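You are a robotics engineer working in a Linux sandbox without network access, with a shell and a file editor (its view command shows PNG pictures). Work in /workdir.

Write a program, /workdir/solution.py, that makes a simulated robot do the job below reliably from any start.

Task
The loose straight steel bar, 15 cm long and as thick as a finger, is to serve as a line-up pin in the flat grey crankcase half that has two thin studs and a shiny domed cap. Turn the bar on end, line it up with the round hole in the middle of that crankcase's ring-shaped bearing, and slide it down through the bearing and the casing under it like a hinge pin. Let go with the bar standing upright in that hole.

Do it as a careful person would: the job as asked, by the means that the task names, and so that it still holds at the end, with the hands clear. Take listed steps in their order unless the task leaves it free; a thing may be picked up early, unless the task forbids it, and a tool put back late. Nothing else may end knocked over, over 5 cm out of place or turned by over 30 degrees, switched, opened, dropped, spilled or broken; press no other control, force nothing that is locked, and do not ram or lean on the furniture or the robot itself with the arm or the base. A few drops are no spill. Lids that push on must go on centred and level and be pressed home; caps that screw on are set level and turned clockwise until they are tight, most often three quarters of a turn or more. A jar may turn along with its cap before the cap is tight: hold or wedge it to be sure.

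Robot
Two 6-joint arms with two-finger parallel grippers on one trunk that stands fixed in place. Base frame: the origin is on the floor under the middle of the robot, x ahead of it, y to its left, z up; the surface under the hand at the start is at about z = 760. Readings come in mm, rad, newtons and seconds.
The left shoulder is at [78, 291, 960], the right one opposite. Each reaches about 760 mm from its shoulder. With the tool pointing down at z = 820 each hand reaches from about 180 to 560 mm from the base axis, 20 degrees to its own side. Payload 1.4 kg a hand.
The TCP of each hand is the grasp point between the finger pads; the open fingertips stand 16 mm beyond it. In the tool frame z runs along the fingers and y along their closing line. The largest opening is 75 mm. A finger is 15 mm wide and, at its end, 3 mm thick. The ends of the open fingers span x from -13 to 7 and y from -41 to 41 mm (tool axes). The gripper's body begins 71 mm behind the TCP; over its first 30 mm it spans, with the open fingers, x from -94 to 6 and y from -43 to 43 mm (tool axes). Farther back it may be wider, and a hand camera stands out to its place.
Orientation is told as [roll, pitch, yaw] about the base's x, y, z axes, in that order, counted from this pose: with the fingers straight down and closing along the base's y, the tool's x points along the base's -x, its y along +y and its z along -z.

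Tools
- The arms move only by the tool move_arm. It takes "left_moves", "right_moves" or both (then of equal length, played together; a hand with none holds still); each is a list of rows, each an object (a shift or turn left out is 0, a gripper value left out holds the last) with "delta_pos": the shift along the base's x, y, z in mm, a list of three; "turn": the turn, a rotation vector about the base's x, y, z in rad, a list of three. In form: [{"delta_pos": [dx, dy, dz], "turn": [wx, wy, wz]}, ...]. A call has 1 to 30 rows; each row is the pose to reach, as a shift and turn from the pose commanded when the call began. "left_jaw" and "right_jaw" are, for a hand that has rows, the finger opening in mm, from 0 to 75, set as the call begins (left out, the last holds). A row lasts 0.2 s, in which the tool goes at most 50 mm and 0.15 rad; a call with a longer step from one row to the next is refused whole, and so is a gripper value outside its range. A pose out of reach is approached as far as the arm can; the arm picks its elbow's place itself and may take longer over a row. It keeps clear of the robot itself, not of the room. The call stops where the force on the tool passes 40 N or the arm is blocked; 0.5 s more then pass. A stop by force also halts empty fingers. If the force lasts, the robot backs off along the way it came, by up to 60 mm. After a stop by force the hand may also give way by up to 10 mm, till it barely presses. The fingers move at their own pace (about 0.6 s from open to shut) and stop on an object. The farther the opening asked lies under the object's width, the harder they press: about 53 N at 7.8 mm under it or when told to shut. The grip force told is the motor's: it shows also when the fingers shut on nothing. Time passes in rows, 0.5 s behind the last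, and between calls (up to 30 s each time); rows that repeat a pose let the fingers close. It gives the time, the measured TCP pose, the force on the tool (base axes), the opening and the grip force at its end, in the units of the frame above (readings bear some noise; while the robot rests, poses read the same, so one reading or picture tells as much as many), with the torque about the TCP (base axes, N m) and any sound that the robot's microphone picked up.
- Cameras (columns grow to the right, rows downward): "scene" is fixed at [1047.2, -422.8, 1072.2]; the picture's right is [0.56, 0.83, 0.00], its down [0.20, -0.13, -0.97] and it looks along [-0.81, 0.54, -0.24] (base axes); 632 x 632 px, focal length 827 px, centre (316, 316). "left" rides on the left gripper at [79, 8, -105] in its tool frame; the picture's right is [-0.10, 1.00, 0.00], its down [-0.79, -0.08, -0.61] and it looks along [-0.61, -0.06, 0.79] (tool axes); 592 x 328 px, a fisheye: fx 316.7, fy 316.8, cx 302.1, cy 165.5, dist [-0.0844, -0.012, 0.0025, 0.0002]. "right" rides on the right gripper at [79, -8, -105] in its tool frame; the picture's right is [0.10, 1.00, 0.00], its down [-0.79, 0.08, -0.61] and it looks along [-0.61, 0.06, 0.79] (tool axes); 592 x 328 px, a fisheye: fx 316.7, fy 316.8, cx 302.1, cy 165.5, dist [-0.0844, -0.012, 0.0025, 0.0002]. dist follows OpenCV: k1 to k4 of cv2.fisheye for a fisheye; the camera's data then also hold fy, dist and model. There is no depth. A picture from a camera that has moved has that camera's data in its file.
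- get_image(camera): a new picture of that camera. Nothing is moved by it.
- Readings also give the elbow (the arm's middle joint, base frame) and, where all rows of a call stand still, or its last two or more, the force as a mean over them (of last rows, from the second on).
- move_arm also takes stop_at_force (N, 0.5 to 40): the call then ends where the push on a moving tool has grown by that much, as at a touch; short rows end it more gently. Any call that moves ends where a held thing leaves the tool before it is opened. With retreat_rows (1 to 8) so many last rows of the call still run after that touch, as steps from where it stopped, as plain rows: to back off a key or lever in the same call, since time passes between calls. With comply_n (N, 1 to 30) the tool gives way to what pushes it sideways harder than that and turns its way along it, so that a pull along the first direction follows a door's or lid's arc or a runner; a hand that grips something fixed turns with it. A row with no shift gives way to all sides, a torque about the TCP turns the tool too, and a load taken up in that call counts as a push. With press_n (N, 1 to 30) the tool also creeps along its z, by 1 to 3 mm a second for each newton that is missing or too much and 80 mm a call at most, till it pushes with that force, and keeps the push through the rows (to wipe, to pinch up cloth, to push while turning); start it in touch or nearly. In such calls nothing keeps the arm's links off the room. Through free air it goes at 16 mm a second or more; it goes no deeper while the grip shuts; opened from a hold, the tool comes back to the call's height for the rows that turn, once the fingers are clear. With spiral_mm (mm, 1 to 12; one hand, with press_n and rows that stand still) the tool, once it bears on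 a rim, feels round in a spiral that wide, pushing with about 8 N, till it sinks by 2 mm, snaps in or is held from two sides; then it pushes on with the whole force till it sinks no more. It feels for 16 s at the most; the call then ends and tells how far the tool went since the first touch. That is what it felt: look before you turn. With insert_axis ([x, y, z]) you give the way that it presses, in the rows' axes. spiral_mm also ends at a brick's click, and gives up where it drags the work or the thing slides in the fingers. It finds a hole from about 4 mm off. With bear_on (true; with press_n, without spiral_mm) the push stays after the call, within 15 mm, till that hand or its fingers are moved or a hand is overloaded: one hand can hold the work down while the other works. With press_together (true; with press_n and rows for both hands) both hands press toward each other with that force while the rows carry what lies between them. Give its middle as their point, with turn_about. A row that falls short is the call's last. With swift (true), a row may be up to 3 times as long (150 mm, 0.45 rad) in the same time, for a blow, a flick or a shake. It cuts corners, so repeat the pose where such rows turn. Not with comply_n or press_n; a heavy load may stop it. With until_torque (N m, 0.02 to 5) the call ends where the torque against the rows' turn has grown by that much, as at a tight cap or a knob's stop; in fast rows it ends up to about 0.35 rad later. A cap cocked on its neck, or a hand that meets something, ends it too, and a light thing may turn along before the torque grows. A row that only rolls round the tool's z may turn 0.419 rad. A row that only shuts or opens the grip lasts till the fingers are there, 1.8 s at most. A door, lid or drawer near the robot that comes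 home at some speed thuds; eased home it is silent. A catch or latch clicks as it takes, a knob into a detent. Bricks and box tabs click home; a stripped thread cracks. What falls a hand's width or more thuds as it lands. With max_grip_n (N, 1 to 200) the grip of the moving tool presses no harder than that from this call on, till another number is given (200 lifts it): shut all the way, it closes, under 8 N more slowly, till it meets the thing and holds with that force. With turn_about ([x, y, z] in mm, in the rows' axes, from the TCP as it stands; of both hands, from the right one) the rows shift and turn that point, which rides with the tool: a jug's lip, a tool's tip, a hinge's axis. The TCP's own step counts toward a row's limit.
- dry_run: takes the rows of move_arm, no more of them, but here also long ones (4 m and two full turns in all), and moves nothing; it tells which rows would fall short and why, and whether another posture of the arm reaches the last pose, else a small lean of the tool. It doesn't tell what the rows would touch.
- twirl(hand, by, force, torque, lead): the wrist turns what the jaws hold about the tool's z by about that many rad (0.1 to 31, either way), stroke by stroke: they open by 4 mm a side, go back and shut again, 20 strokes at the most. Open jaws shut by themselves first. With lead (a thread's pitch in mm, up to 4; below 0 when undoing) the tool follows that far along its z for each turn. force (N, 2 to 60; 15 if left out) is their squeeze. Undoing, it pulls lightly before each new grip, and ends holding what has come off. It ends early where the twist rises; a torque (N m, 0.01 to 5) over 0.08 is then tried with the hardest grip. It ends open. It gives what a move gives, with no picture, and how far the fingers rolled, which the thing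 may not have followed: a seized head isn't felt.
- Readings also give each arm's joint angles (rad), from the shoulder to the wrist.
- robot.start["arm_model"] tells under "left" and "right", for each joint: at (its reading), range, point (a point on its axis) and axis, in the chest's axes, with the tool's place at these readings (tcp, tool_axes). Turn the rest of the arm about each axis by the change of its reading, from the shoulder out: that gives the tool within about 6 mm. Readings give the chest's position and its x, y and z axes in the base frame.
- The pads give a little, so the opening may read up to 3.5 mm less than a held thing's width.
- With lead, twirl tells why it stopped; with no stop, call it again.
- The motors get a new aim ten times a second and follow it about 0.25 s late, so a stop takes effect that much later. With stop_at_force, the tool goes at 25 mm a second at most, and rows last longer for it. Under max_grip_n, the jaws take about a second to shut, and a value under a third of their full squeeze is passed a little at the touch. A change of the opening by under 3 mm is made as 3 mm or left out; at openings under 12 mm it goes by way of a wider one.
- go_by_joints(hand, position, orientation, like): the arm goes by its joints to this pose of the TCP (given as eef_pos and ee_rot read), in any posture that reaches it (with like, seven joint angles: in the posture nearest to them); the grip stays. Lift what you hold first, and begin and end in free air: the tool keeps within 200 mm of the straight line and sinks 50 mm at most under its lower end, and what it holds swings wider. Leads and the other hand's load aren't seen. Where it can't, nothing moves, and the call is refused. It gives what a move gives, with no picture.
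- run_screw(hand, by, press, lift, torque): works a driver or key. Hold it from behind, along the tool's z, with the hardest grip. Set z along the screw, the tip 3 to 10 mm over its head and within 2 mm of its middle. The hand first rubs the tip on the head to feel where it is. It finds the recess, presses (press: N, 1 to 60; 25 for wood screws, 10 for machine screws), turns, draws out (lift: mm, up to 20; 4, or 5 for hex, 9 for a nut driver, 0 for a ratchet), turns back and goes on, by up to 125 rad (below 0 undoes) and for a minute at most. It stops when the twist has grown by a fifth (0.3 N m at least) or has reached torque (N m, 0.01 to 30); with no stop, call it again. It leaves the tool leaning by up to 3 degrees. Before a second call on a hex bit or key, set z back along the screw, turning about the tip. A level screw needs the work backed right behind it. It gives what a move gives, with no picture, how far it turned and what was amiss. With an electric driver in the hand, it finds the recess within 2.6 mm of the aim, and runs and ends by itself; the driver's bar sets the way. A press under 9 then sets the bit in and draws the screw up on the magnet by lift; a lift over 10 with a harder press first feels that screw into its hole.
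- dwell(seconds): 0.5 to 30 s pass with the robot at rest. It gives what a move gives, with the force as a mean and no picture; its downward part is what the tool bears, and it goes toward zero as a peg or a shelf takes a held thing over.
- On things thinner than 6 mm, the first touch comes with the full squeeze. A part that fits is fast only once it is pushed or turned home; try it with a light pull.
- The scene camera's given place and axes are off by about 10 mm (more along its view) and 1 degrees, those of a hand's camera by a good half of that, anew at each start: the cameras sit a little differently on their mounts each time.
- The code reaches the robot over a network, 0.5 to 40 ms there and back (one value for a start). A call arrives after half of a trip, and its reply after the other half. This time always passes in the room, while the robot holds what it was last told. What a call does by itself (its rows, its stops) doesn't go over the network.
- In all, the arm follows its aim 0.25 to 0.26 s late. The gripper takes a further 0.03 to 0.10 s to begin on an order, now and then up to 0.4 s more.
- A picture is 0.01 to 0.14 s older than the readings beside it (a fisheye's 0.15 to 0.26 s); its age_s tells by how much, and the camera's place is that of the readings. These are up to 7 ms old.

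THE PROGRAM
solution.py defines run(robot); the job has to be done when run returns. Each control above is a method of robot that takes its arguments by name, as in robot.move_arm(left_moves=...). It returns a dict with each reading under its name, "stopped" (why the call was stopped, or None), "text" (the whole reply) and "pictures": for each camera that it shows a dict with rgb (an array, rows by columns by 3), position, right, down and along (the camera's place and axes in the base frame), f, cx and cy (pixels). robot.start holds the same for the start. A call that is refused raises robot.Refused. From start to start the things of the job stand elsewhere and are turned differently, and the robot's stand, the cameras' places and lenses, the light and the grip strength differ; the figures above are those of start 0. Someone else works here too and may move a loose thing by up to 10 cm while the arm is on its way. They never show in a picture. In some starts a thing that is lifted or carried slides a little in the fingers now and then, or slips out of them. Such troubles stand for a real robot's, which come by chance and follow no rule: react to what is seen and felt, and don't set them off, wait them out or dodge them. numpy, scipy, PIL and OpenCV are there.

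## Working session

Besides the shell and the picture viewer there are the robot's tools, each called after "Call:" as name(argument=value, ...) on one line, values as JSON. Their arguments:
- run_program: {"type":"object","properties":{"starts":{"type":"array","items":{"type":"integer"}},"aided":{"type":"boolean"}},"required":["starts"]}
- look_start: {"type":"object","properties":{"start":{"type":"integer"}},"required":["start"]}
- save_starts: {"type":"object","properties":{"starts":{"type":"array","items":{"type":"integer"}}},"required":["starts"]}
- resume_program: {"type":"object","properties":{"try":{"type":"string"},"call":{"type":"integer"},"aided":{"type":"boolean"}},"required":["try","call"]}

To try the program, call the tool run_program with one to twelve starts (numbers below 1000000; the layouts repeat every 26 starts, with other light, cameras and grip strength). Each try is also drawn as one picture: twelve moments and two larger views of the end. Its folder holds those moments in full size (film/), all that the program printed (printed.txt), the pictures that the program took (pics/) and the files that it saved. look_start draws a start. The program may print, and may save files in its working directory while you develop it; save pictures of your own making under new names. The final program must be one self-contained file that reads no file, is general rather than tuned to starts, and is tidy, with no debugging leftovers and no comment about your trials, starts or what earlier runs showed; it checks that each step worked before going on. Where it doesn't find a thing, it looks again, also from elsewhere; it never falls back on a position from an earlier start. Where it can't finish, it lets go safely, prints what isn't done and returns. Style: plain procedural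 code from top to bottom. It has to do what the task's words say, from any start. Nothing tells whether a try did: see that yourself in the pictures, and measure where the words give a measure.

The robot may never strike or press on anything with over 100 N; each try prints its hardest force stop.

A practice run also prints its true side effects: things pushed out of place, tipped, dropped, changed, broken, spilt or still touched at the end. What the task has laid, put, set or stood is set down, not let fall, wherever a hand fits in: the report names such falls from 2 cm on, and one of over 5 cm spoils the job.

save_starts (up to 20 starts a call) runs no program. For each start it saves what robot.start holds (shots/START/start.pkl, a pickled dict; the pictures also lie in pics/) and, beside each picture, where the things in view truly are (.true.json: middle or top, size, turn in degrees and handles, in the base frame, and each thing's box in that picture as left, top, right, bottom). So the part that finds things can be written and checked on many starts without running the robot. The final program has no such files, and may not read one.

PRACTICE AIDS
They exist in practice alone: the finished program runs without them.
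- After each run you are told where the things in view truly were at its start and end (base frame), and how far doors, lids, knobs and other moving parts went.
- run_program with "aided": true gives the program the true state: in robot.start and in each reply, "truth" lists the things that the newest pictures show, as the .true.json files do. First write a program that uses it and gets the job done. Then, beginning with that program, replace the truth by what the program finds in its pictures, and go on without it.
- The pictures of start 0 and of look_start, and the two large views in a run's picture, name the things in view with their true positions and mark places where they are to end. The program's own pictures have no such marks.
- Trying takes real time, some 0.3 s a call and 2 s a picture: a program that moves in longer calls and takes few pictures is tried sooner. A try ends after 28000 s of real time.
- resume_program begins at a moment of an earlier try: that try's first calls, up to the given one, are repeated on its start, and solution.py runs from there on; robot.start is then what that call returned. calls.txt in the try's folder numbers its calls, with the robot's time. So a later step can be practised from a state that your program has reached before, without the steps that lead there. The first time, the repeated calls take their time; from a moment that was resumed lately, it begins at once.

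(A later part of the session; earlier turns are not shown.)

```bash
cd /workdir/dev; cat build.sh; wc -l p*.py; cat p1_head.py p2_geom.py
```

```text
cd /workdir/dev
cat p1_head.py p2_geom.py p2b_see.py p2c_bar.py p2e_held.py p3_motion.py p2d_view.py p4_find.py p5_task.py > all.py
cat all.py tail.py > ../solution.py
python3 -c "import ast;ast.parse(open('/workdir/solution.py').read())"
   72 p1_head.py
   93 p2_geom.py
  156 p2b_see.py
   98 p2c_bar.py
   54 p2d_view.py
   77 p2e_held.py
  131 p3_motion.py
   25 p4_aided.py
  140 p4_find.py
  335 p5_task.py
 1181 total
"""Stand the loose steel bar upright in the bearing bore of the crankcase half.

One hand takes the bar near its thin end, turns it head down and lowers it through
the bore until its flat head rests on the bench. The other hand's camera measures
the bar against the crankcase, since the arms' own readings are too coarse for that.
Lengths are in mm and angles in rad, in the base frame.
"""
from itertools import product
from types import SimpleNamespace

import cv2
import numpy as np
from scipy import ndimage, optimize
from scipy.spatial.transform import Rotation

HANDS = ("left", "right")
SIDE = {"left": 1, "right": -1}
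OTHER = {"left": "right", "right": "left"}
UP = np.array([0.0, 0.0, 1.0])
TCP = np.zeros(3)
TOOL_DOWN = np.diag([-1.0, 1.0, -1.0])
BENCH = 760.0
SAFE_HEIGHT = BENCH + 140

# The arms: first axis, link lengths and the TCP as seen from the wrist centre.
ARM_BASE = {hand: np.array([60.0, 300.0 * SIDE[hand], 960.0]) for hand in HANDS}
SHOULDER, UPPER_ARM, FOREARM, FOREARM_KINK, WRIST_LINK = 20.0, 264.0, 252.3, 0.2402, 74.1
TRUNK_HEIGHT, TRUNK_RADIUS = 930.0, 176.0
WRIST_TO_TCP = np.array([44.5, 0.0, 166.3])
# A hand as balls in tool axes: fingers, gripper body, wrist and camera, each with its radius.
HAND_BALLS = np.array([[-3, 0, 5, 15], [-20, 0, -40, 40], [-44, 0, -95, 65], [-44, 0, -166, 55], [79, 0, -105, 28]])

# The bar, measured from the flat face of its head.
BAR_LENGTH, BAR_BALANCE, BAR_GRIP = 150.0, 66.0, 120.0
BAR_SECTIONS = [(0, 22, 10), (22, 29, 9), (29, 137, 8), (137, 150, 7)]  # head, neck, shaft, square end: from, to, half width
BAR_AXIS = BENCH + 7.5
BAR_MATCH = 1.6
GRIP_DEPTH = 11.0
SLIDES = np.arange(-45, 46)

# The crankcase from above, about the middle of its bore: the flat top face and what is sunk into it.
CASE_TOP, BORE_MOUTH = BENCH + 58, BENCH + 43
CASE_FACE = [(-34, 57), (-10, 56), (12.5, 53), (25, 49), (44, 40), (60, 30), (73, 15), (87.5, -10), (91, -24),
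             (105, -80), (109, -100), (114.5, -142), (108, -170), (101, -179), (84, -189), (60, -196),
             (42, -195), (26, -189), (-61, -98), (-66, -81), (-64, -59), (-74, -46), (-71, -12.5), (-49, -18),
             (-30, -10), (-27, 42.5), (-45, 42)]
CASE_POCKETS = [[(12.5, -62), (50, -59), (65, -62.5), (81, -74), (92.5, -90), (100, -110), (103, -134),
                 (100, -161), (92.5, -171), (76, -181), (59, -188), (42.5, -189), (30, -184), (-49.5, -102.5),
                 (-55, -90), (-54, -78), (-47.5, -71), (-29, -65), (-7.5, -62)],
                [(-32, -42), (-32.5, -50), (-58, -62), (-57, -34)]]
CASE_RECESS, CASE_DOME = (-1.5, -0.3, 49.3), (-10, -105, 29)
CASE_STRAP = [(25.5, -69), (106, -149.5)]
CASE_BOLTS = [(33.4, 48.7), (-47.3, 50.2), (-24.6, -53.7), (-69.4, -31.7), (-71.6, -52.2), (91.6, -17.2),
              (103.6, -85.8), (25.5, -67.7), (36.8, -194), (1, -168.7)]
CASE_MIDDLE = np.array([20.0, -65.0, 0.0])
# Its outline near the bench, and the two studs that stand out of its side.
CASE_HULL = [(-45, 75), (-35, 112), (30, 114), (80, 90), (108, 35), (124, -165), (100, -182), (35, -202),
             (-45, -155), (-80, -60), (-76, -15)]
CASE_STUDS, STUD_TOP = [[(-62, 27), (-153, 54)], [(-75, -17), (-173, 12)]], BENCH + 35
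CASE_MATCH = 0.42

# Where to look, and with which hand.
CASE_SEARCH = [("right", 650, -110), ("left", 650, 60), ("right", 560, -260), ("left", 560, 220), ("right", 500, -60)]

# Heights of the bar's head over the bench on its way into the bore, and of the hand over a grip.
CARRY, POISE, HOVER = 95.0, 68.0, 55.0
OPENING = 55.0
SIGHT = 560.0

OUTCOMES = {"upright": "Done: the bar stands upright in the bore.",
            "leaning": "Not done: the bar was left at the bore, but it doesn't stand upright in it.",
            "unseen": "Not confirmed: the bar was let go in the bore, but it couldn't be seen there afterwards."}


# ---------------------------------------------------------------- geometry

def unit(v):
    return v / np.linalg.norm(v, axis=-1, keepdims=True)


def dot(a, b):
    return np.sum(a * b, -1)


def level(v):
    return unit(v * [1, 1, 0])


def heading(angle):
    return np.stack([np.cos(angle), np.sin(angle), np.zeros_like(angle)], -1)


def bearing(v):
    return np.arctan2(v[..., 1], v[..., 0])


def turn(vector):
    return Rotation.from_rotvec(vector).as_matrix()


def turn_between(start, end):
    return Rotation.from_matrix(end @ start.T).as_rotvec()


def lean(axis):
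    return np.arccos(np.clip(unit(axis)[2], -1, 1))


def wrist_state(hand, p, R):
    """The arm's heading, the wrist's pitch, yaw and roll, and the wrist's place in the arm's plane."""
    centre = p - R @ WRIST_TO_TCP - ARM_BASE[hand]
    swing = bearing(centre)
    ahead, across = heading(swing), heading(swing + np.pi / 2)
    pitch = np.arctan2(dot(R[..., 2], ahead), R[..., 2, 2]) % (2 * np.pi)
    yaw = np.arcsin(np.clip(dot(R[..., 2], across), -1, 1))
    roll = np.arctan2(dot(R[..., 0], across), dot(R[..., 1], across))
    out = dot(centre, ahead) - SHOULDER - WRIST_LINK * np.sin(pitch)
    return np.stack([swing, pitch, yaw, roll], -1), out, centre[..., 2] - WRIST_LINK * np.cos(pitch)


def wrist_rotation(angles):
    swing, pitch, yaw, roll = angles
    return turn(swing * UP) @ Rotation.from_euler("YXZ", [pitch, -yaw, roll]).as_matrix()


def slack(hand, p, R):
    """How far poses are from the arm's limits, in rad or tenths of a metre; below 0 they are out of reach."""
    angles, out, up = wrist_state(hand, p, R)
    span = np.hypot(out, up)
    bend = np.arccos(np.clip((span**2 - UPPER_ARM**2 - FOREARM**2) / (2 * UPPER_ARM * FOREARM), -1, 1))
    upper = np.arctan2(out, up) - np.arctan2(FOREARM * np.sin(bend), UPPER_ARM + FOREARM * np.cos(bend))
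    flex = angles[..., 1] - upper - bend - FOREARM_KINK
    balls = riding(p, R, HAND_BALLS[:, :3])
    trunk = np.hypot(balls[..., 0], np.maximum(balls[..., 2] - TRUNK_HEIGHT, 0)) - HAND_BALLS[:, 3] - TRUNK_RADIUS
    return np.min([(508 - span) / 100, (span - 170) / 100, trunk.min(-1) / 100, 1.5 - abs(flex),
                   1.4 - abs(angles[..., 2]), 2.0 - abs(angles[..., 3])], 0)


def reachable(hand, p, R):
    """The pose with the fingers tipped outward as little as it takes to reach it."""
    tipped = turn(np.outer(np.arange(0, 0.6, 0.02), np.cross(level(p - ARM_BASE[hand]), UP))) @ R
    return p, tipped[np.argmax(slack(hand, p, tipped) >= 0)]


def riding(p, R, points):
    """Where points that are given in tool axes lie at these poses."""
    return p[..., None, :] + points @ np.swapaxes(R, -1, -2)


def lowest(p, R):
    return (riding(p, R, HAND_BALLS[:, :3])[..., 2] - HAND_BALLS[:, 3]).min(-1)


def hand_gap(first, second):
    """The free space between one hand at each of some poses and the other hand at one pose."""
    balls, others = riding(*first, HAND_BALLS[:, :3]), riding(*second, HAND_BALLS[:, :3])
    gaps = np.linalg.norm(balls[..., None, :] - others, axis=-1) - HAND_BALLS[:, 3, None] - HAND_BALLS[:, 3]
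    return gaps.min((-1, -2))


def grip_pose(point, to_head, back, slant):
    """The pose that holds the bar at a point, coming from `back` and slanted toward the bar's head."""
    z = unit(to_head * np.sin(slant) - back * np.cos(slant))
    x = unit(to_head - z * (to_head @ z))
    return point - GRIP_DEPTH * z, np.column_stack([x, np.cross(z, x), z])
```

```bash
cd /workdir/dev; cat p2c_bar.py; cat v4.py; cat t38.py
```

```text
# ---------------------------------------------------------------- seeing the bar on the bench

def box(image, length, width, ahead=0, aside=0):
    """At each pixel, the mean over a rectangle that lies so many pixels off it."""
    mean = cv2.blur(image, (round(length) | 1, round(width) | 1))
    return np.roll(mean, (-round(aside), -round(ahead)), (0, 1))


def find_streaks(camera, middle, radius, angles):
    """Shiny streaks on the bench that are about as long as the bar, best first, each as its middle and angle."""
    pitch = 1.5
    middle = middle * [1, 1, 0] + BAR_AXIS * UP
    pixels = project(camera, grid(middle, [0, 1, 0], [1, 0, 0], (radius + 110, radius + 110), pitch))
    disc = cv2.getStructuringElement(cv2.MORPH_ELLIPSE, (7, 7))
    shine = cv2.morphologyEx(blur(sample(camera.shade, pixels), 0.5), cv2.MORPH_TOPHAT, disc)
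    layers = np.dstack([np.tanh(shine / 0.25), sample(camera.free, pixels)])
    centre = (len(layers) - 1) / 2
    streaks = []
    for angle in angles:
        turned = cv2.warpAffine(layers, cv2.getRotationMatrix2D((centre, centre), np.degrees(angle), 1), layers.shape[:2])
        shine, free = turned[..., 0], box(turned[..., 1], 11, 9)
        beside = np.maximum(box(shine, 11, 5, aside=-9), box(shine, 11, 5, aside=9))
        ridge = (cv2.dilate(box(shine, 11, 3), np.ones((3, 1))) - beside) * free
        parts = [box(ridge + 0.1 * (1 - free), 13, 1, ahead / pitch) for ahead in (-52, -17, 17, 52)]
        beyond = [box(np.maximum(ridge, 0), 7, 1, ahead / pitch) for ahead in (-100, 100)]
        score = (np.min(parts, 0) + np.mean(parts, 0)) / 2 - 0.8 * np.max(beyond, 0)
        score[box(free, BAR_LENGTH / pitch, 1) < 0.5] = 0
        for row, column in zip(*np.nonzero((score == cv2.dilate(score, np.ones((15, 15)))) & (score > 0.04))):
            offset = pitch * ((column - centre) * heading(angle) + (row - centre) * heading(angle + np.pi / 2))
            if np.linalg.norm(offset) < radius:
                streaks.append((score[row, column], middle + offset, angle))
    return [streak[1:] for streak in sorted(streaks, key=lambda streak: -streak[0])]


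def fit_bar(camera, middle, angle, scales):
    """Fit the bar, its head toward `angle`, to a streak: each of its sections looks the same all along.

    Gives its ends, head first, how much of the streak that explains, and how much it looks like the bar.
    """
    def strip(middle, angle, half_sizes):
        pixels = project(camera, grid(middle, heading(angle), heading(angle + np.pi / 2), half_sizes, 0.5))
        shade, free = sample(camera.shade, pixels), sample(camera.free, pixels)
        slope = np.gradient(blur(shade, 1), 0.5, axis=1)
        return np.tanh((slope - blur(slope, 6, 0.1)) / 0.06) * free, shade * free, free

    def section(rows, scale, stations):
        last, first = (np.round(rows + scale * (BAR_LENGTH - 2 * station)).astype(int) for station in stations)
        edges, shade, count = sums[:, last] - sums[:, first]
        return edges / (count + 4), shade / (count + 1e-3), count

    angles = angle + np.radians(np.arange(-8, 8.1, 0.5))
    angle = max(angles, key=lambda each: np.sum(strip(middle, each, (50, 13))[0].sum(0) ** 2))
    sums = np.cumsum(strip(middle, angle, (175, 30)), 1)
    rows = np.arange(-120, 121) + 350
    gains = np.zeros((len(scales), len(rows), 121))
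    for gain, scale in zip(gains, scales):
        gain -= 10 * (scale - 1) ** 2
        for *stations, half_width in BAR_SECTIONS:
            edges, _, count = section(rows, scale, stations)
            gain += ndimage.convolve1d((edges**2 - 0.06) * count, np.ones(4 * half_width + 1)) / 2000
    gains[..., :46] = gains[..., -46:] = -np.inf
    k, row, column = np.unravel_index(gains.argmax(), gains.shape)
    across = slice(column - 18, column + 19)
    shaft, *beyond = (section(rows[row], scales[k], stations) for stations in ((32, 134), (-28, -6), (156, 178)))
    contrast = np.std(shaft[0][across]) - max(np.std(each[0][across]) for each in beyond)
    highlight = np.max((shaft[1] - ndimage.grey_opening(shaft[1], 25))[column - 14:column + 15])
    darkness = max(shaft[1][:10].mean(), shaft[1][-10:].mean()) - shaft[1][across].mean()
    middle = middle + (row - 120) / 2 * heading(angle) + (column - 60) / 2 * heading(angle + np.pi / 2)
    likeness = 2 * contrast + min(highlight / 0.3, 1) - 2 * max(darkness - 0.5, 0) - 2 * max(0.6 - gains.max(), 0)
    return SimpleNamespace(ends=middle + np.outer([0.5, -0.5], heading(angle)) * BAR_LENGTH, gain=gains.max(), likeness=likeness)


def in_view(camera, points):
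    """Which points of the bench a camera sees, and from near enough."""
    return sample(camera.free, project(camera, points)).reshape(points.shape[:-1]) * (np.linalg.norm(points - camera.position, axis=-1) < SIGHT)


def find_bars(camera, case, middle, radius):
    """What looks like the bar round a place, best first.

    A head that stands out from the thin end adds to the likeness. What is out of view or
    lies in line with the crankcase or its studs takes from it.
    """
    bars = []
    for place, angle in find_streaks(camera, middle, radius, np.radians(np.arange(0, 180, 5))):
        known = any(np.linalg.norm(np.linspace(*bar.ends, 9) - place, axis=1).min() < 30 for bar in bars)
        if len(bars) < 8 and not known and np.linalg.norm(place - camera.position) < SIGHT:
            fits = [fit_bar(camera, place, angle + flip, np.arange(0.91, 1.1, 0.03)) for flip in (0, np.pi)]
            other, bar = sorted(fits, key=lambda fit: fit.gain)
            line = np.linspace(*bar.ends, 15)
            raised = line + (camera.position - line) * (STUD_TOP - BAR_AXIS) / (camera.position[2] - BAR_AXIS)
            clear = np.mean(in_view(camera, line) * (case_distance(case, raised) > -15))
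            bar.margin = bar.gain - other.gain
            bar.likeness = (bar.likeness + min(bar.margin / 0.2, 1)) * clear - 0.8 * np.mean(stud_distance(case, raised) < 18)
            bars.append(bar)
    return sorted(bars, key=lambda bar: -bar.likeness)
def fit_bar(camera, middle, angle, scales, pull=0.0):
    """Fit the bar, its head toward `angle`, to a streak: each of its sections looks the same all along.

    Gives its ends, head first, how much of the streak that explains, and how much it looks like the bar.
    """
    def strip(middle, angle, half_sizes):
        pixels = project(camera, grid(middle, heading(angle), heading(angle + np.pi / 2), half_sizes, 0.5))
        shade, free = sample(camera.shade, pixels), sample(camera.free, pixels)
        slope = np.gradient(blur(shade, 1), 0.5, axis=1)
        return np.tanh((slope - blur(slope, 6, 0.1)) / 0.06) * free, shade * free, free

    def section(rows, scale, stations):
        last, first = (np.round(rows + scale * (BAR_LENGTH - 2 * station)).astype(int) for station in stations)
        edges, shade, count = sums[:, last] - sums[:, first]
        return edges / (count + 4), shade / (count + 1e-3), count

    angles = angle + np.radians(np.arange(-8, 8.1, 0.5))
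    angle = max(angles, key=lambda each: np.sum(strip(middle, each, (50, 13))[0].sum(0) ** 2))
    sums = np.cumsum(strip(middle, angle, (175, 30)), 1)
    rows = np.arange(-120, 121) + 350
    gains = np.zeros((len(scales), len(rows), 121))
    for gain, scale in zip(gains, scales):
        gain -= 10 * (scale - 1) ** 2 + pull * np.minimum(((rows[:, None] - 350) / P.get('sg',60)) ** 2, 1)
        for *stations, half_width in BAR_SECTIONS:
            edges, _, count = section(rows, scale, stations)
            gain += ndimage.convolve1d((edges**2 - 0.06) * count, np.ones(4 * half_width + 1)) / 2000
    gains[..., :46] = gains[..., -46:] = -np.inf
    k, row, column = np.unravel_index(gains.argmax(), gains.shape)
    across = slice(column - 18, column + 19)
    shaft, *beyond = (section(rows[row], scales[k], stations) for stations in ((32, 134), (-28, -6), (156, 178)))
    contrast = np.std(shaft[0][across]) - max(np.std(each[0][across]) for each in beyond)
    highlight = np.max((shaft[1] - ndimage.grey_opening(shaft[1], 25))[column - 14:column + 15])
    darkness = max(shaft[1][:10].mean(), shaft[1][-10:].mean()) - shaft[1][across].mean()
    middle = middle + (row - 120) / 2 * heading(angle) + (column - 60) / 2 * heading(angle + np.pi / 2)
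    likeness = 2 * contrast + min(highlight / 0.3, 1) - 2 * max(darkness - 0.5, 0) - 2 * max(0.6 - gains.max(), 0)
    return SimpleNamespace(ends=middle + np.outer([0.5, -0.5], heading(angle)) * BAR_LENGTH, gain=gains.max(), likeness=likeness)



def track_bar(rig, hand, bar):
    camera = look(rig, hand)
    angle = bearing(bar[0] - bar[1])
    streaks = find_streaks(camera, bar.mean(0), 60, angle + np.radians(np.arange(-16, 17, 4)))
    fits = [fit_bar(camera, place + heading(way) * ((bar.mean(0) - place) @ heading(way)), way, [1.0], P.get('pull',.3)) for place, way in streaks[:4]]
    fit = max(fits, key=lambda fit: fit.likeness + fit.gain / 2, default=None)
    if DEBUG: note('track', fit and (round(fit.likeness, 2), round(fit.gain, 2), (fit.ends - bar)[:, :2].round().tolist()))
    if fit is None or fit.likeness < P.get('lk',1.0):
        return None
    beyond = fit.ends + 0.05 * (fit.ends - fit.ends[::-1])
    return fit.ends if in_view(camera, beyond).max() > 0.9 and in_view(camera, np.linspace(*fit.ends, 15)).mean() > 0.4 else None
from lib import *
import lib
P.clear(); P.update(eval('dict(%s)'%(sys.argv[1] if len(sys.argv)>1 else '')))
exec(open('p4_find.py').read(),vars(lib)); L=[]; lib.note=lambda *a:L.append(a)
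if len(sys.argv)>2: exec(open(sys.argv[2]).read(),vars(lib))
D=pickle.load(open('track.pkl','rb')); rng=np.random.default_rng(1); E=[]; none=0
for d in D:
    cam=d['cam']; cam.shade=cam.shade.astype(np.float32); cam.free=cam.free.astype(np.float32)
    ends=d['ends']; ax=unit(ends[0]-ends[1]); sd=np.cross(UP,ax); loc=(ends.mean(0)-d['p'])
    noise=rng.normal(0,8,2)
    if abs(loc@sd)>40: continue
    prior=ends+(noise[0]+P.get('off',0)*rng.choice([-1,1]))*ax+noise[1]*sd
    lib.look=lambda rig,hand:cam; L.clear()
    e=lib.track_bar(None,None,prior); facing=int(np.sign(d['R'][:,0]@ax)); vis=in_view(cam,ends+np.outer([8,-8],ax))
    if e is None: none+=1; P.get('q') or print(d['f'],'facing',facing,vis,'NONE',L[-1][1] and L[-1][1][:2]); continue
    m=e.mean(0)-ends.mean(0); E.append([m@ax,m@sd,facing])
    if abs(m@ax)>20 or abs(m@sd)>16: P.get('q') or print(d['f'],'facing',facing,vis,np.round([m@ax,m@sd]),L[-1][1][:2])
E=np.array(E)
for f in (1,-1): e=E[E[:,2]==f]; print('facing',f,len(e),'mean',e[:,:2].mean(0),'std',e[:,:2].std(0),'bad',(abs(e[:,0])>22).sum())
print('none',none)
```

```bash
cd /workdir/dev; cat p5_task.py
```

```text
# ---------------------------------------------------------------- planning the grips

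def pick_pose(bar, grip):
    """The pose that takes the lying bar `station` mm from its head, tipped about the bar by `tip`."""
    axis = level(bar[0] - bar[1])
    point = (bar[0] - grip.station * axis) * [1, 1, 0] + BAR_AXIS * UP
    return grip_pose(point, grip.facing * axis, turn(axis * grip.tip) @ UP, grip.slant)


def backward(hand, case):
    return level(ARM_BASE[hand] - case.bore)


def pin_pose(hand, case, slant, height):
    """The pose that holds the bar upright over the bore, its head `height` over the bench."""
    return grip_pose(case.bore + (BAR_GRIP + height) * UP, -UP, backward(hand, case), slant)


def plan_watch_of(rig, hand, case):
    """The other hand's two views while this hand sets the bar into the bore."""
    p, R = pin_pose(hand, case, np.radians(17), 0)
    busy = [(p + up * UP + out * backward(hand, case), R) for up in (0, 50, CARRY) for out in (0, 100, 200)]
    return plan_watch(rig, OTHER[hand], case, busy)


def clearance(case, points):
    """The least distance of points from the crankcase, its studs and the crowded bench from its bore on."""
    obstacles = [(case_distance(case, points), CASE_TOP), (stud_distance(case, points), STUD_TOP),
                 (case.bore[0] - points[:, 0], BENCH + 95)]
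    return min(np.maximum(distance, points[:, 2] - top).min() for distance, top in obstacles)


def pick_slack(case, bar, grip):
    """How far a grip on the lying bar is from the arm's limits and from obstacles, in the measure of `slack`."""
    p, R = pick_pose(bar, grip)
    outline = [[x, side * (grip.opening / 2 + y), z] for side in (-1, 0, 1) for x, y, z in ((0, 3, 16), (-25, 18, -25), (-94, 15, -71))]
    reach = slack(grip.hand, p + np.outer([0, HOVER], UP), np.array([R, R])).min()
    return reach, clearance(case, riding(p, R, np.array(outline))) / 100


def misses_with(rig, grip, bar):
    """How often a grip like this has failed on the bar as it lies now."""
    return sum((grip.hand, grip.facing, grip.station) == (old.hand, old.facing, old.station) and np.abs(bar - ends).max() < 35
               for old, ends in rig.misses)


def pin_options(rig, case):
    """The hands and slants with which the bar can be set into the bore, each with its slack."""
    options = []
    for hand in HANDS:
        if plan_watch_of(rig, hand, case):
            for slant in np.radians([20, 14]):
                room = min(slack(hand, *pin_pose(hand, case, slant, height)) for height in (0, CARRY))
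                if room > 0.08:
                    options.append((hand, slant, room))
    return options


def plan_pin_grip(rig, case, options, bar, tips=(0, -0.12, 0.12)):
    """The best grip on the lying bar that also serves to set it into the bore."""
    grips = []
    for (hand, slant, room), tip in product(options, tips):
        grip = SimpleNamespace(hand=hand, station=BAR_GRIP, facing=1, slant=slant, tip=tip, opening=OPENING)
        reach, clear = pick_slack(case, bar, grip)
        grip.merit = (min(room, reach, clear - 0.1, 0.25) - 0.4 * abs(tip) - 0.3 * abs(slant - np.radians(20))
                      - 0.25 * misses_with(rig, grip, bar))
        grips.append(grip)
    return max(grips, key=lambda grip: grip.merit)


def plan_relay(rig, case, options, bar):
    """A grip near the bar's balance point, and where to lay the bar so that it can be taken for the bore."""
    grips = []
    for hand, facing, station, slant, tip, opening in product(HANDS, (1, -1), (BAR_BALANCE, 45, 95), (0, -0.2, 0.2, -0.4),
                                                               (0, -0.2, 0.2), (OPENING, 36)):
        grip = SimpleNamespace(hand=hand, station=station, facing=facing, slant=slant, tip=tip, opening=opening)
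        reach, clear = pick_slack(case, bar, grip)
        grip.merit = (min(reach, 0.15) + 1.5 * min(clear, 0.2) - 0.15 * abs(slant) - 0.3 * abs(tip) - abs(station - BAR_BALANCE) / 400
                      - (OPENING - opening) / 200 - 0.1 * misses_with(rig, grip, bar))
        if reach > 0:
            grips.append(grip)
    spots = []
    for before, y, angle in product(np.arange(150, 320, 40), np.arange(-100, 261, 40), np.radians(np.arange(0, 360, 20))):
        spot = [case.bore[0] - before, y, BAR_AXIS] + np.outer([0.5, -0.5], heading(angle)) * BAR_LENGTH
        if spot[:, 0].min() > case.bore[0] - 340 and clearance(case, np.linspace(*spot, 5)) > 45:
            merit = plan_pin_grip(rig, case, options, spot, tips=(0,)).merit
            if merit > 0.08:
                spots.append((merit - np.linalg.norm(spot.mean(0) - bar.mean(0)) / 2000, spot))
    best = (-np.inf, None, None)
    for (merit, spot), grip in product(sorted(spots, key=lambda spot: -spot[0]), sorted(grips, key=lambda grip: -grip.merit)[:40]):
        if merit + grip.merit > best[0] and min(pick_slack(case, spot, grip)) > 0.04:
            best = (merit + grip.merit, grip, spot)
    return best[1:]


# ---------------------------------------------------------------- the steps of the job

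def hover(rig, case, grip, bar):
    """Bring the open hand over the bar, looking at it anew. Gives its ends, or None if it isn't there or in reach."""
    hand = grip.hand
    p, R = pick_pose(bar, grip)
    park(rig, OTHER[hand])
    rise(rig, hand, SAFE_HEIGHT)
    arrived = travel(rig, hand, p + 120 * UP, R, jaw=OPENING)
    for _ in range(4):
        if not (arrived and travel(rig, hand, p + HOVER * UP, R) and steer(rig, hand, TCP, p + HOVER * UP, tolerance=4, tries=1)):
            break
        seen = track_bar(rig, hand, bar)
        if seen is None:
            return None
        bar, (reach, clear) = seen, pick_slack(case, seen, grip)
        if reach < -0.06 or clear < min(grip.merit, 0.1) - 0.25:
            break
        (p, R), (p_read, R_read) = pick_pose(bar, grip), pose(rig, hand)
        if np.linalg.norm((p - p_read)[:2]) < 14 and np.linalg.norm(turn_between(R_read, R)) < 0.12:
            return bar
    rig.misses.append((grip, bar))
    return None


def take(rig, grip, bar):
    """Set the fingertips on the bench round the bar, shut them and lift it. Tell whether it is held."""
    hand = grip.hand
    p, R = pick_pose(bar, grip)
    if grip.opening < OPENING:
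        set_jaw(rig, hand, grip.opening)
    rest = lower(rig, hand, TCP, p, 13) if steer(rig, hand, TCP, p + 30 * UP, R, tries=3) else None
    if rest is not None and rest < 16 and shift(rig, hand, -5 * UP, rest=0):
        set_jaw(rig, hand, 0)
    if holds_bar(rig, hand):
        shift(rig, hand, 50 * UP, step=12)
        return holds_bar(rig, hand)
    rig.misses.append((grip, bar))
    set_jaw(rig, hand, grip.opening)
    shift(rig, hand, 50 * UP)
    return False


def lay_down(rig, hand, p, R):
    """Lay the held bar on the bench with the hand at that pose, and let go."""
    a0, a1 = wrist_state(hand, *rig.aim[hand])[0], wrist_state(hand, p, R)[0]
    over = p + 38 * UP
    if carry(rig, hand, over, wrist_rotation(np.r_[a1[:3], a0[3]])):
        carry(rig, hand, over, R)
    if holds_bar(rig, hand):
        lower(rig, hand, TCP, pose(rig, hand)[0] * [1, 1, 0] + p[2] * UP, 13)
    set_jaw(rig, hand, 40)
    shift(rig, hand, 60 * UP)


def line_up(rig, watch, case, hand, held):
    """Hold the bar upright just over the bore. Gives its ends in tool axes as last measured, or None."""
    for _ in range(6):
        p, R = pose(rig, hand)
        ends = measure_bar(rig, watch, case, riding(p, R, held), (BENCH, p[2] - 32))
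        if not holds_bar(rig, hand):
            return None
        if ends is None:
            shift(rig, hand, np.clip(BENCH + BAR_GRIP + CARRY + 15 - p[2], 0, 20) * UP)
            continue
        p, R = pose(rig, hand)
        held = (ends - p) @ R
        if p[2] - ends[0, 2] < 90:
            print("The bar has slid too far in the fingers.")
            return None
        off, tilt = np.linalg.norm((ends[0] - case.bore)[:2]), lean(ends[1] - ends[0])
        print(f"Over the bore: {off:.1f} mm off its middle, leaning {np.degrees(tilt):.1f} degrees.")
        steered = steer(rig, hand, held[0], case.bore + POISE * UP, upright(ends) @ R)
        if steered and off < 7 and tilt < 0.06 and ends[0, 2] < BENCH + POISE + 15:
            return held
    return None


def upright(ends):
    """The turn that sets a bar upright."""
    return turn(np.cross(unit(ends[1] - ends[0]), UP))


def slide_in(rig, watch, case, hand, held):
    """Line the bar up and slide it down the bore to the bench. Gives its ends in tool axes, or None."""
    for _ in range(3):
        held = line_up(rig, watch, case, hand, held)
        if held is None:
            return None
        rest = lower(rig, hand, held[0], case.bore, 9)
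        if DEBUG: note('rest', rest, np.degrees(lean(pose(rig, hand)[1] @ (held[1] - held[0]))))
        if not holds_bar(rig, hand):
            return None
        if rest is not None and rest < 12:
            return held
        print("The bar didn't reach the bottom of the bore; lifting it again.")
        steer(rig, hand, held[0], case.bore + CARRY * UP, tolerance=5, tries=2)
    return None


def take_again(rig, case, hand, R, held, ends):
    """Pinch the bar that leans in the bore loosely, draw it upright, grip it and lift it out.

    The hand comes turned as it was when it held the bar. Gives the bar's ends in tool axes, or None.
    """
    axis, station = unit(held[1] - held[0]), BAR_GRIP + 8
    R = upright(held @ R.T) @ R
    pinch = held[0] - axis * (held[0] @ axis) - 8 * UP
    goal = ends[0] + station * unit(ends[1] - ends[0])
    back = backward(hand, case)
    if not (travel(rig, hand, goal - R @ pinch + 90 * back + 30 * UP, R, jaw=OPENING)
            and steer(rig, hand, pinch, goal + 35 * back, tries=2)):
        return None
    steer(rig, hand, pinch, goal, tries=2)
    set_jaw(rig, hand, 0, max_grip_n=8)
    for part in (0.5, 1.0):
        steer(rig, hand, pinch, goal + part * (case.bore + station * UP - goal), tries=2)
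    set_jaw(rig, hand, 0, max_grip_n=200)
    if not holds_bar(rig, hand):
        return None
    steer(rig, hand, pinch, case.bore + (station + CARRY - 10) * UP, tolerance=5, tries=2)
    return pinch + np.outer([-station, BAR_LENGTH - station], axis)


def withdraw(rig, case, hand):
    """Open the hand and take it back from the bore, to its own side."""
    set_jaw(rig, hand, OPENING)
    shift(rig, hand, 80 * backward(hand, case) + 35 * UP, step=15)
    park(rig, hand)


def set_in_bore(rig, case, grip):
    """Turn the held bar on end, line it up, slide it down the bore and let go.

    Gives "upright", "leaning" or "unseen" for a bar that was left in the bore, else None.
    """
    hand = grip.hand
    p, R = pin_pose(hand, case, grip.slant, CARRY)
    standing = case.bore + np.outer([0, BAR_LENGTH], UP)
    held = (standing + CARRY * UP - p) @ R
    views = plan_watch_of(rig, hand, case)
    rise(rig, hand, BENCH + 100)
    if views is None or not carry(rig, hand, p + 210 * backward(hand, case) + 5 * UP, R):
        return None
    watch = start_watch(rig, OTHER[hand], case, views)
    if watch is None or not carry(rig, hand, p + 5 * UP, R):
        return None
    for attempt in range(3):
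        measured = slide_in(rig, watch, case, hand, held)
        if measured is None and holds_bar(rig, hand):
            return None
        held = held if measured is None else measured
        withdraw(rig, case, hand)
        ends = measure_bar(rig, watch, case, standing, (CASE_TOP, np.inf))
        if ends is None:
            ends = measure_bar(rig, watch, case, standing, (CASE_TOP, np.inf))
        if DEBUG: note('final', None if ends is None else ends - case.bore)
        if ends is None:
            return None if measured is None else "unseen"
        off, tilt = np.linalg.norm(ends[0] - case.bore), lean(ends[1] - ends[0])
        print(f"Let go: the bar's head is {off:.1f} mm from the middle of the bore's bottom; it leans {np.degrees(tilt):.1f} degrees.")
        if off < 18 and tilt < 0.075:
            return "upright"
        held = take_again(rig, case, hand, R, held, ends) if attempt < 2 else None
        if held is None:
            withdraw(rig, case, hand)
            return "leaning"


def put_back(rig, case, grip, bar):
    """Bring a bar that is still held back to where it lay."""
    hand = grip.hand
    p, R = pick_pose(bar, grip)
    p_pin, R_pin = pin_pose(hand, case, grip.slant, CARRY)
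    park(rig, OTHER[hand])
    if np.linalg.norm((pose(rig, hand)[0] - p_pin)[:2]) < 150:
        rise(rig, hand, p_pin[2])
        carry(rig, hand, p_pin + 210 * backward(hand, case), R_pin)
    carry(rig, hand, p + 90 * UP, R)
    lay_down(rig, hand, p, R)


def start_rig(robot):
    """The program's record of the robot: last readings, commanded poses, cameras in tool axes and failed grips."""
    rig = SimpleNamespace(robot=robot, now=robot.start, aim={}, lens={}, misses=[])
    for hand in HANDS:
        p, R = rig.aim[hand] = read_pose(robot.start, hand)
        rig.lens[hand] = moved(read_camera(robot.start["pictures"][hand]), turn_between(R, np.eye(3)), -p, p)
    return rig


def stand_bar(rig):
    """Do the job, starting over where a step fails. Gives what there is to say of the outcome."""
    case, hint = None, np.array([400.0, 100.0, BAR_AXIS])
    for _ in range(14):
        if case is None:
            case = find_case(rig)
            if case is None:
                return "Not done: the crankcase wasn't found."
            options = pin_options(rig, case)
            if not options:
                return "Not done: the crankcase's bore is out of reach."
        bar = find_bar(rig, case, hint)
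        if bar is None:
            return "Not done: the bar wasn't found on the bench."
        hint = bar.mean(0)
        grip, spot = plan_pin_grip(rig, case, options, bar), None
        if grip.merit < 0.03:
            grip, spot = plan_relay(rig, case, options, bar)
        if DEBUG: note(grip, spot)
        if grip is None:
            return "Not done: the bar lies out of reach."
        bar = hover(rig, case, grip, bar)
        if bar is None or not take(rig, grip, bar):
            print("The bar isn't in the hand; looking for it again.")
        elif spot is not None:
            print("Laying the bar so that it can be taken by its thin end.")
            lay_down(rig, grip.hand, *pick_pose(spot, grip))
            hint = pose(rig, grip.hand)[0] * [1, 1, 0] + BAR_AXIS * UP
        else:
            outcome = set_in_bore(rig, case, grip)
            if outcome is not None:
                return OUTCOMES[outcome]
            if holds_bar(rig, grip.hand):
                print("The bar couldn't be set into the bore; putting it back to begin again.")
                put_back(rig, case, grip, bar)
                case = None
            else:
                print("The bar has left the fingers; looking for it again.")
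    return "Not done: the bar couldn't be brought into the bore."


def run(robot):
    rig = start_rig(robot)
    outcome = stand_bar(rig)
    for hand in HANDS:
        park(rig, hand)
    print(outcome)
```

```bash
cd /workdir/dev; cat p4_find.py p3_motion.py
```

```text
# ---------------------------------------------------------------- looking for things

def look(rig, hand):
    camera = read_camera(rig.robot.get_image(camera=hand)["pictures"][hand])
    camera.free = free_pixels(rig.lens[hand], rig.now[hand + "_width"])
    return camera


def look_at(rig, hand, points, elevations, distance):
    """Take a picture of these points from a pose that suits, or give None if there is no such pose."""
    view = plan_look(rig, hand, points, elevations, distance)
    if view is None:
        return None
    park(rig, OTHER[hand])
    rise(rig, hand, SAFE_HEIGHT)
    travel(rig, hand, *view, jaw=0)
    return look(rig, hand)


def ring(middle, radius):
    return middle + radius * heading(np.radians(np.arange(0, 360, 45)))


def as_seen_by(camera, fitted, case):
    """The crankcase's place if a fitted camera truly stands and heads as `camera` does."""
    spin = turn_between(fitted.axes, camera.axes)[2]
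    bore = camera.position + turn(spin * UP) @ (case.bore - fitted.position)
    return SimpleNamespace(bore=bore * [1, 1, 0] + BENCH * UP, yaw=case.yaw + spin)


def find_case(rig):
    """Look over the bench, part by part, until the crankcase is found."""
    for hand, x, y in CASE_SEARCH:
        middle = np.array([x, y, CASE_TOP])
        camera = look_at(rig, hand, ring(middle, 120), (48, 55), 430)
        if camera is not None:
            fitted, quality, case = search_case(camera, middle, 260, np.radians(np.arange(0, 360, 6)))
            if DEBUG: note('case', round(quality, 2), as_seen_by(camera, fitted, case))
            if quality > CASE_MATCH:
                return as_seen_by(camera, fitted, case)
    return None


def confirm_bar(rig, case, guess):
    """Look closely at what may be the bar. Gives its ends, head first, once that and its head's side are sure."""
    ends, vote = guess.ends, guess.margin / 2
    hands = HANDS if ends[:, 1].mean() > -20 else HANDS[::-1]
    for hand, elevations, distance in ((hands[0], (65, 75, 85), 270), (hands[0], (55,), 300), (hands[1], (55, 65, 75), 280)):
        axis = unit(ends[0] - ends[1])
        camera = look_at(rig, hand, ends.mean(0) + np.outer(np.linspace(-105, 105, 5), axis), elevations, distance)
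        if camera is None:
            continue
        bars = find_bars(camera, case, ends.mean(0), 110)
        if DEBUG: note('close', [(round(b.likeness, 2), round(b.margin, 2), b.ends.mean(0)[:2], np.degrees(bearing(b.ends[1] - b.ends[0])).round()) for b in bars[:2]])
        if not bars or bars[0].likeness < 0.9:
            if guess.likeness < BAR_MATCH:
                return None
            continue
        vote = vote * (unit(bars[0].ends[0] - bars[0].ends[1]) @ axis) + bars[0].margin
        ends = bars[0].ends
        if bars[0].likeness > BAR_MATCH and vote > 0.12:
            return ends
    return None


def find_bar(rig, case, hint):
    """Look over the bench before the crankcase, outward from a place, until the bar is found; or give None."""
    places = grid(case.bore * [1, 0, 0] + [-220, 60, BAR_AXIS], [1, 0, 0], [0, 1, 0], (160, 360), 40).reshape(-1, 3)
    places = places[case_distance(case, places) > 30]
    for elevations, distance, border in (((62, 72), 400, -20), ((50, 80), 350, 80)):
        unseen, doubtful = places[np.argsort(np.linalg.norm(places - hint, axis=1))], []
        target = hint
        while len(unseen):
            hand = "left" if target[1] > border else "right"
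            camera = look_at(rig, hand, ring(target, 110), elevations, distance)
            covered = np.linalg.norm(unseen - target, axis=1) < 60
            if camera is not None:
                covered |= in_view(camera, ring(unseen[:, None], 70)).mean(1) > 0.8
                guesses = find_bars(camera, case, camera.position, 400)[:2]
                if DEBUG: note('far', hand, target[:2], [(round(b.likeness, 2), round(b.margin, 2), b.ends.mean(0)[:2]) for b in guesses])
                ends = confirm_bar(rig, case, guesses.pop(0)) if guesses and guesses[0].likeness > 1.3 else None
                if ends is not None:
                    return ends
                doubtful += guesses
            unseen = unseen[~covered]
            if len(unseen):
                target = unseen[np.linalg.norm(unseen - unseen[0], axis=1) < 90].mean(0)
        for guess in sorted(doubtful, key=lambda guess: -guess.likeness)[:4]:
            ends = confirm_bar(rig, case, guess)
            if ends is not None:
                return ends
    return None


def track_bar(rig, hand, bar):
    """The bar's ends as the hand sees them from just above it, or None if it isn't about where it lay."""
    camera = look(rig, hand)
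    angle = bearing(bar[0] - bar[1])
    streaks = find_streaks(camera, bar.mean(0), 60, angle + np.radians(np.arange(-16, 17, 4)))
    fit = max((fit_bar(camera, *streak, [1.0]) for streak in streaks[:4]), key=lambda fit: fit.likeness + fit.gain / 2, default=None)
    if DEBUG: note('track', fit and (round(fit.likeness, 2), round(fit.gain, 2), (fit.ends - bar)[:, :2].round().tolist()))
    if fit is None or fit.likeness < 1.0:
        return None
    beyond = fit.ends + 0.05 * (fit.ends - fit.ends[::-1])
    return fit.ends if in_view(camera, beyond).max() > 0.9 and in_view(camera, np.linspace(*fit.ends, 15)).mean() > 0.4 else None


def start_watch(rig, hand, case, views):
    """Take the reference pictures, each on arriving from the other view; None if the crankcase isn't there."""
    rise(rig, hand, SAFE_HEIGHT)
    travel(rig, hand, *views[0], jaw=0)
    stands = []
    for view in views[::-1]:
        travel(rig, hand, *view)
        camera = look(rig, hand)
        fitted, quality, found = search_case(camera, in_base(case, CASE_MIDDLE), 80, case.yaw + np.radians(np.arange(-12, 13, 4)))
        fitted = moved(fitted, (case.yaw - found.yaw) * UP, case.bore - found.bore, found.bore)
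        if DEBUG: note('ref', round(quality, 2), fitted.position - camera.position, np.degrees(turn_between(camera.axes, fitted.axes)))
        if quality < CASE_MATCH or np.linalg.norm(fitted.position - camera.position) > 60:
            return None
        error = turn_between(camera.axes, fitted.axes), fitted.position - camera.position
        stands.append(SimpleNamespace(view=view, error=error, reference=fitted))
    return SimpleNamespace(hand=hand, stands=stands)


def measure_bar(rig, watch, case, ends, heights):
    """The raised bar's ends, measured against the crankcase from both views, or None."""
    watch.stands.reverse()
    sights, matched = [], True
    for stand in watch.stands:
        if sights:
            travel(rig, watch.hand, *stand.view)
        camera, quality = fit_camera(moved(look(rig, watch.hand), *stand.error), case)
        if DEBUG: note('fit', round(quality, 2))
        sights.append((camera, stand.reference))
        matched &= quality > 0.8 * CASE_MATCH
    if DEBUG: dump('sights', sights=sights, ends=ends, heights=heights, case=case)
    return triangulate_bar(sights, ends, heights) if matched else None

# ---------------------------------------------------------------- moving

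def read_pose(reply, hand):
    R = Rotation.from_euler("xyz", reply[hand + "_ee_rot"]).as_matrix() @ TOOL_DOWN
    return np.array(reply[hand + "_eef_pos"], float), R


def pose(rig, hand):
    return read_pose(rig.now, hand)


def holds_bar(rig, hand):
    return 7 < rig.now[hand + "_width"] < 21 and rig.now[hand + "_gripper_force"] > 15


def follow(rig, hand, path, jaw=None, **options):
    """Play a list of poses; tell whether all of them were played."""
    for first in range(0, len(path), 30):
        p0, R0 = rig.aim[hand]
        part = path[first:first + 30]
        order = {hand + "_moves": [{"delta_pos": (p - p0).tolist(), "turn": turn_between(R0, R).tolist()}
                                   for p, R in part]}
        if jaw is not None:
            order[hand + "_jaw"] = jaw
        try:
            rig.now = rig.robot.move_arm(**order, **options)
        except rig.robot.Refused as refusal:
            print(f"A move of the {hand} hand was refused: {refusal}")
            return False
        p, R = pose(rig, hand)
        astray = np.linalg.norm(p - part[-1][0]) > 35 or np.linalg.norm(turn_between(R, part[-1][1])) > 0.12
        if rig.now["stopped"] or "out of reach" in rig.now["text"] or astray:
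            rig.aim[hand] = (p, R)
            return False
        rig.aim[hand] = part[-1]
    return True


def between(start, end, step, angle):
    """Poses along the straight way from one pose to another, in steps no longer than given."""
    way, spin = end[0] - start[0], turn_between(start[1], end[1])
    rows = int(max(1, np.ceil(np.linalg.norm(way) / step), np.ceil(np.linalg.norm(spin) / angle)))
    return [(start[0] + way * t, turn(spin * t) @ start[1]) for t in np.arange(1, rows + 1) / rows]


def straight(rig, hand, p, R, step=20.0, rest=1, jaw=None):
    """A short move of the commanded pose along a straight line."""
    path = between(rig.aim[hand], (p, R), step, 0.08)
    return follow(rig, hand, path + path[-1:] * rest, jaw)


def shift(rig, hand, by, **options):
    p, R = rig.aim[hand]
    return straight(rig, hand, p + by, R, **options)


def set_jaw(rig, hand, opening, **options):
    return follow(rig, hand, [rig.aim[hand]] * 5, opening, **options)


def travel(rig, hand, p, R, pace=1.0, jaw=None):
    """A long move that turns the wrist the way its joints allow, easing in and out. The hand doesn't dip on the way."""
    p0, R0 = rig.aim[hand]
    a0, a1 = wrist_state(hand, p0, R0)[0], wrist_state(hand, p, R)[0]
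    floors = np.minimum([lowest(p0, R0), lowest(p, R)], SAFE_HEIGHT)
    rows = int(max(np.linalg.norm(p - p0) / 28, np.linalg.norm(a1 - a0) / 0.085) / pace) + 1
    path = [(p0, R0)]
    for t in np.arange(1, rows + 1) / rows:
        t -= 0.05 * np.sin(2 * np.pi * t)
        place, axes = p0 + (p - p0) * t, wrist_rotation(a0 + (a1 - a0) * t)
        place = place + max(np.interp(t, [0, 1], floors) - lowest(place, axes), 0) * UP
        path += between(path[-1], reachable(hand, place, axes), 45, 0.14)
    return follow(rig, hand, path[1:] + path[-1:] * 2, jaw)


def carry(rig, hand, p, R):
    """A long, slower move with the bar; tell whether the hand got there and still has it."""
    return holds_bar(rig, hand) and travel(rig, hand, p, R, pace=0.75) and holds_bar(rig, hand)


def rise(rig, hand, height):
    """Lift the hand straight up to at least that height."""
    p, R = rig.aim[hand]
    return p[2] > height - 5 or travel(rig, hand, np.array([p[0], p[1], height]), R)


def park(rig, hand):
    """Take an empty hand back to its own side, out of the other one's way."""
    place = ARM_BASE[hand] + [230, 50 * SIDE[hand], -10]
    if np.linalg.norm(rig.aim[hand][0] - place) > 20:
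        rise(rig, hand, SAFE_HEIGHT)
        travel(rig, hand, place, turn(0.2 * SIDE[hand] * UP) @ TOOL_DOWN)


def steer(rig, hand, point, goal, R=None, tolerance=2.0, tries=4):
    """Bring a point that rides with the tool to its goal by the readings, against sag and friction."""
    for attempt in range(tries):
        p_read, R_read = pose(rig, hand)
        spin = turn_between(R_read, R) if R is not None and attempt < tries - 2 else np.zeros(3)
        miss = goal - p_read - R_read @ point
        if np.linalg.norm(miss) < tolerance and np.linalg.norm(spin) < 0.015:
            break
        p_aim, R_aim = rig.aim[hand]
        R_new = turn(spin) @ R_aim
        if not straight(rig, hand, p_aim + miss + (R_aim - R_new) @ point, R_new):
            return False
    return True


def lower(rig, hand, point, goal, margin):
    """Lower the tool until it is held up, keeping a point that rides with it over the goal.

    Within the margin of the goal the steps are short and the first touch ends them. Gives the height
    over the goal at which the point came to rest, or None if nothing was met within twice the margin.
    """
    stalls = 0
    for _ in range(40):
        p, R = pose(rig, hand)
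        miss = goal - p - R @ point
        step = 4 if stalls else np.clip(-miss[2] - margin, 4, 14)
        sideways = 0 if stalls else np.clip(miss * [0.6, 0.6, 0], -3, 3)
        if miss[2] > 2 * margin or not shift(rig, hand, sideways - step * UP, step=8, rest=0):
            return None
        p, R = pose(rig, hand)
        height = (p + R @ point - goal)[2]
        may_touch = height < margin or rig.now[hand + "_ft_force"][2] > 1.5
        stalls = stalls + 1 if may_touch and -miss[2] - height < 0.3 * step else 0
        if stalls >= (1 if height < margin else 3):
            return height
    return None
```

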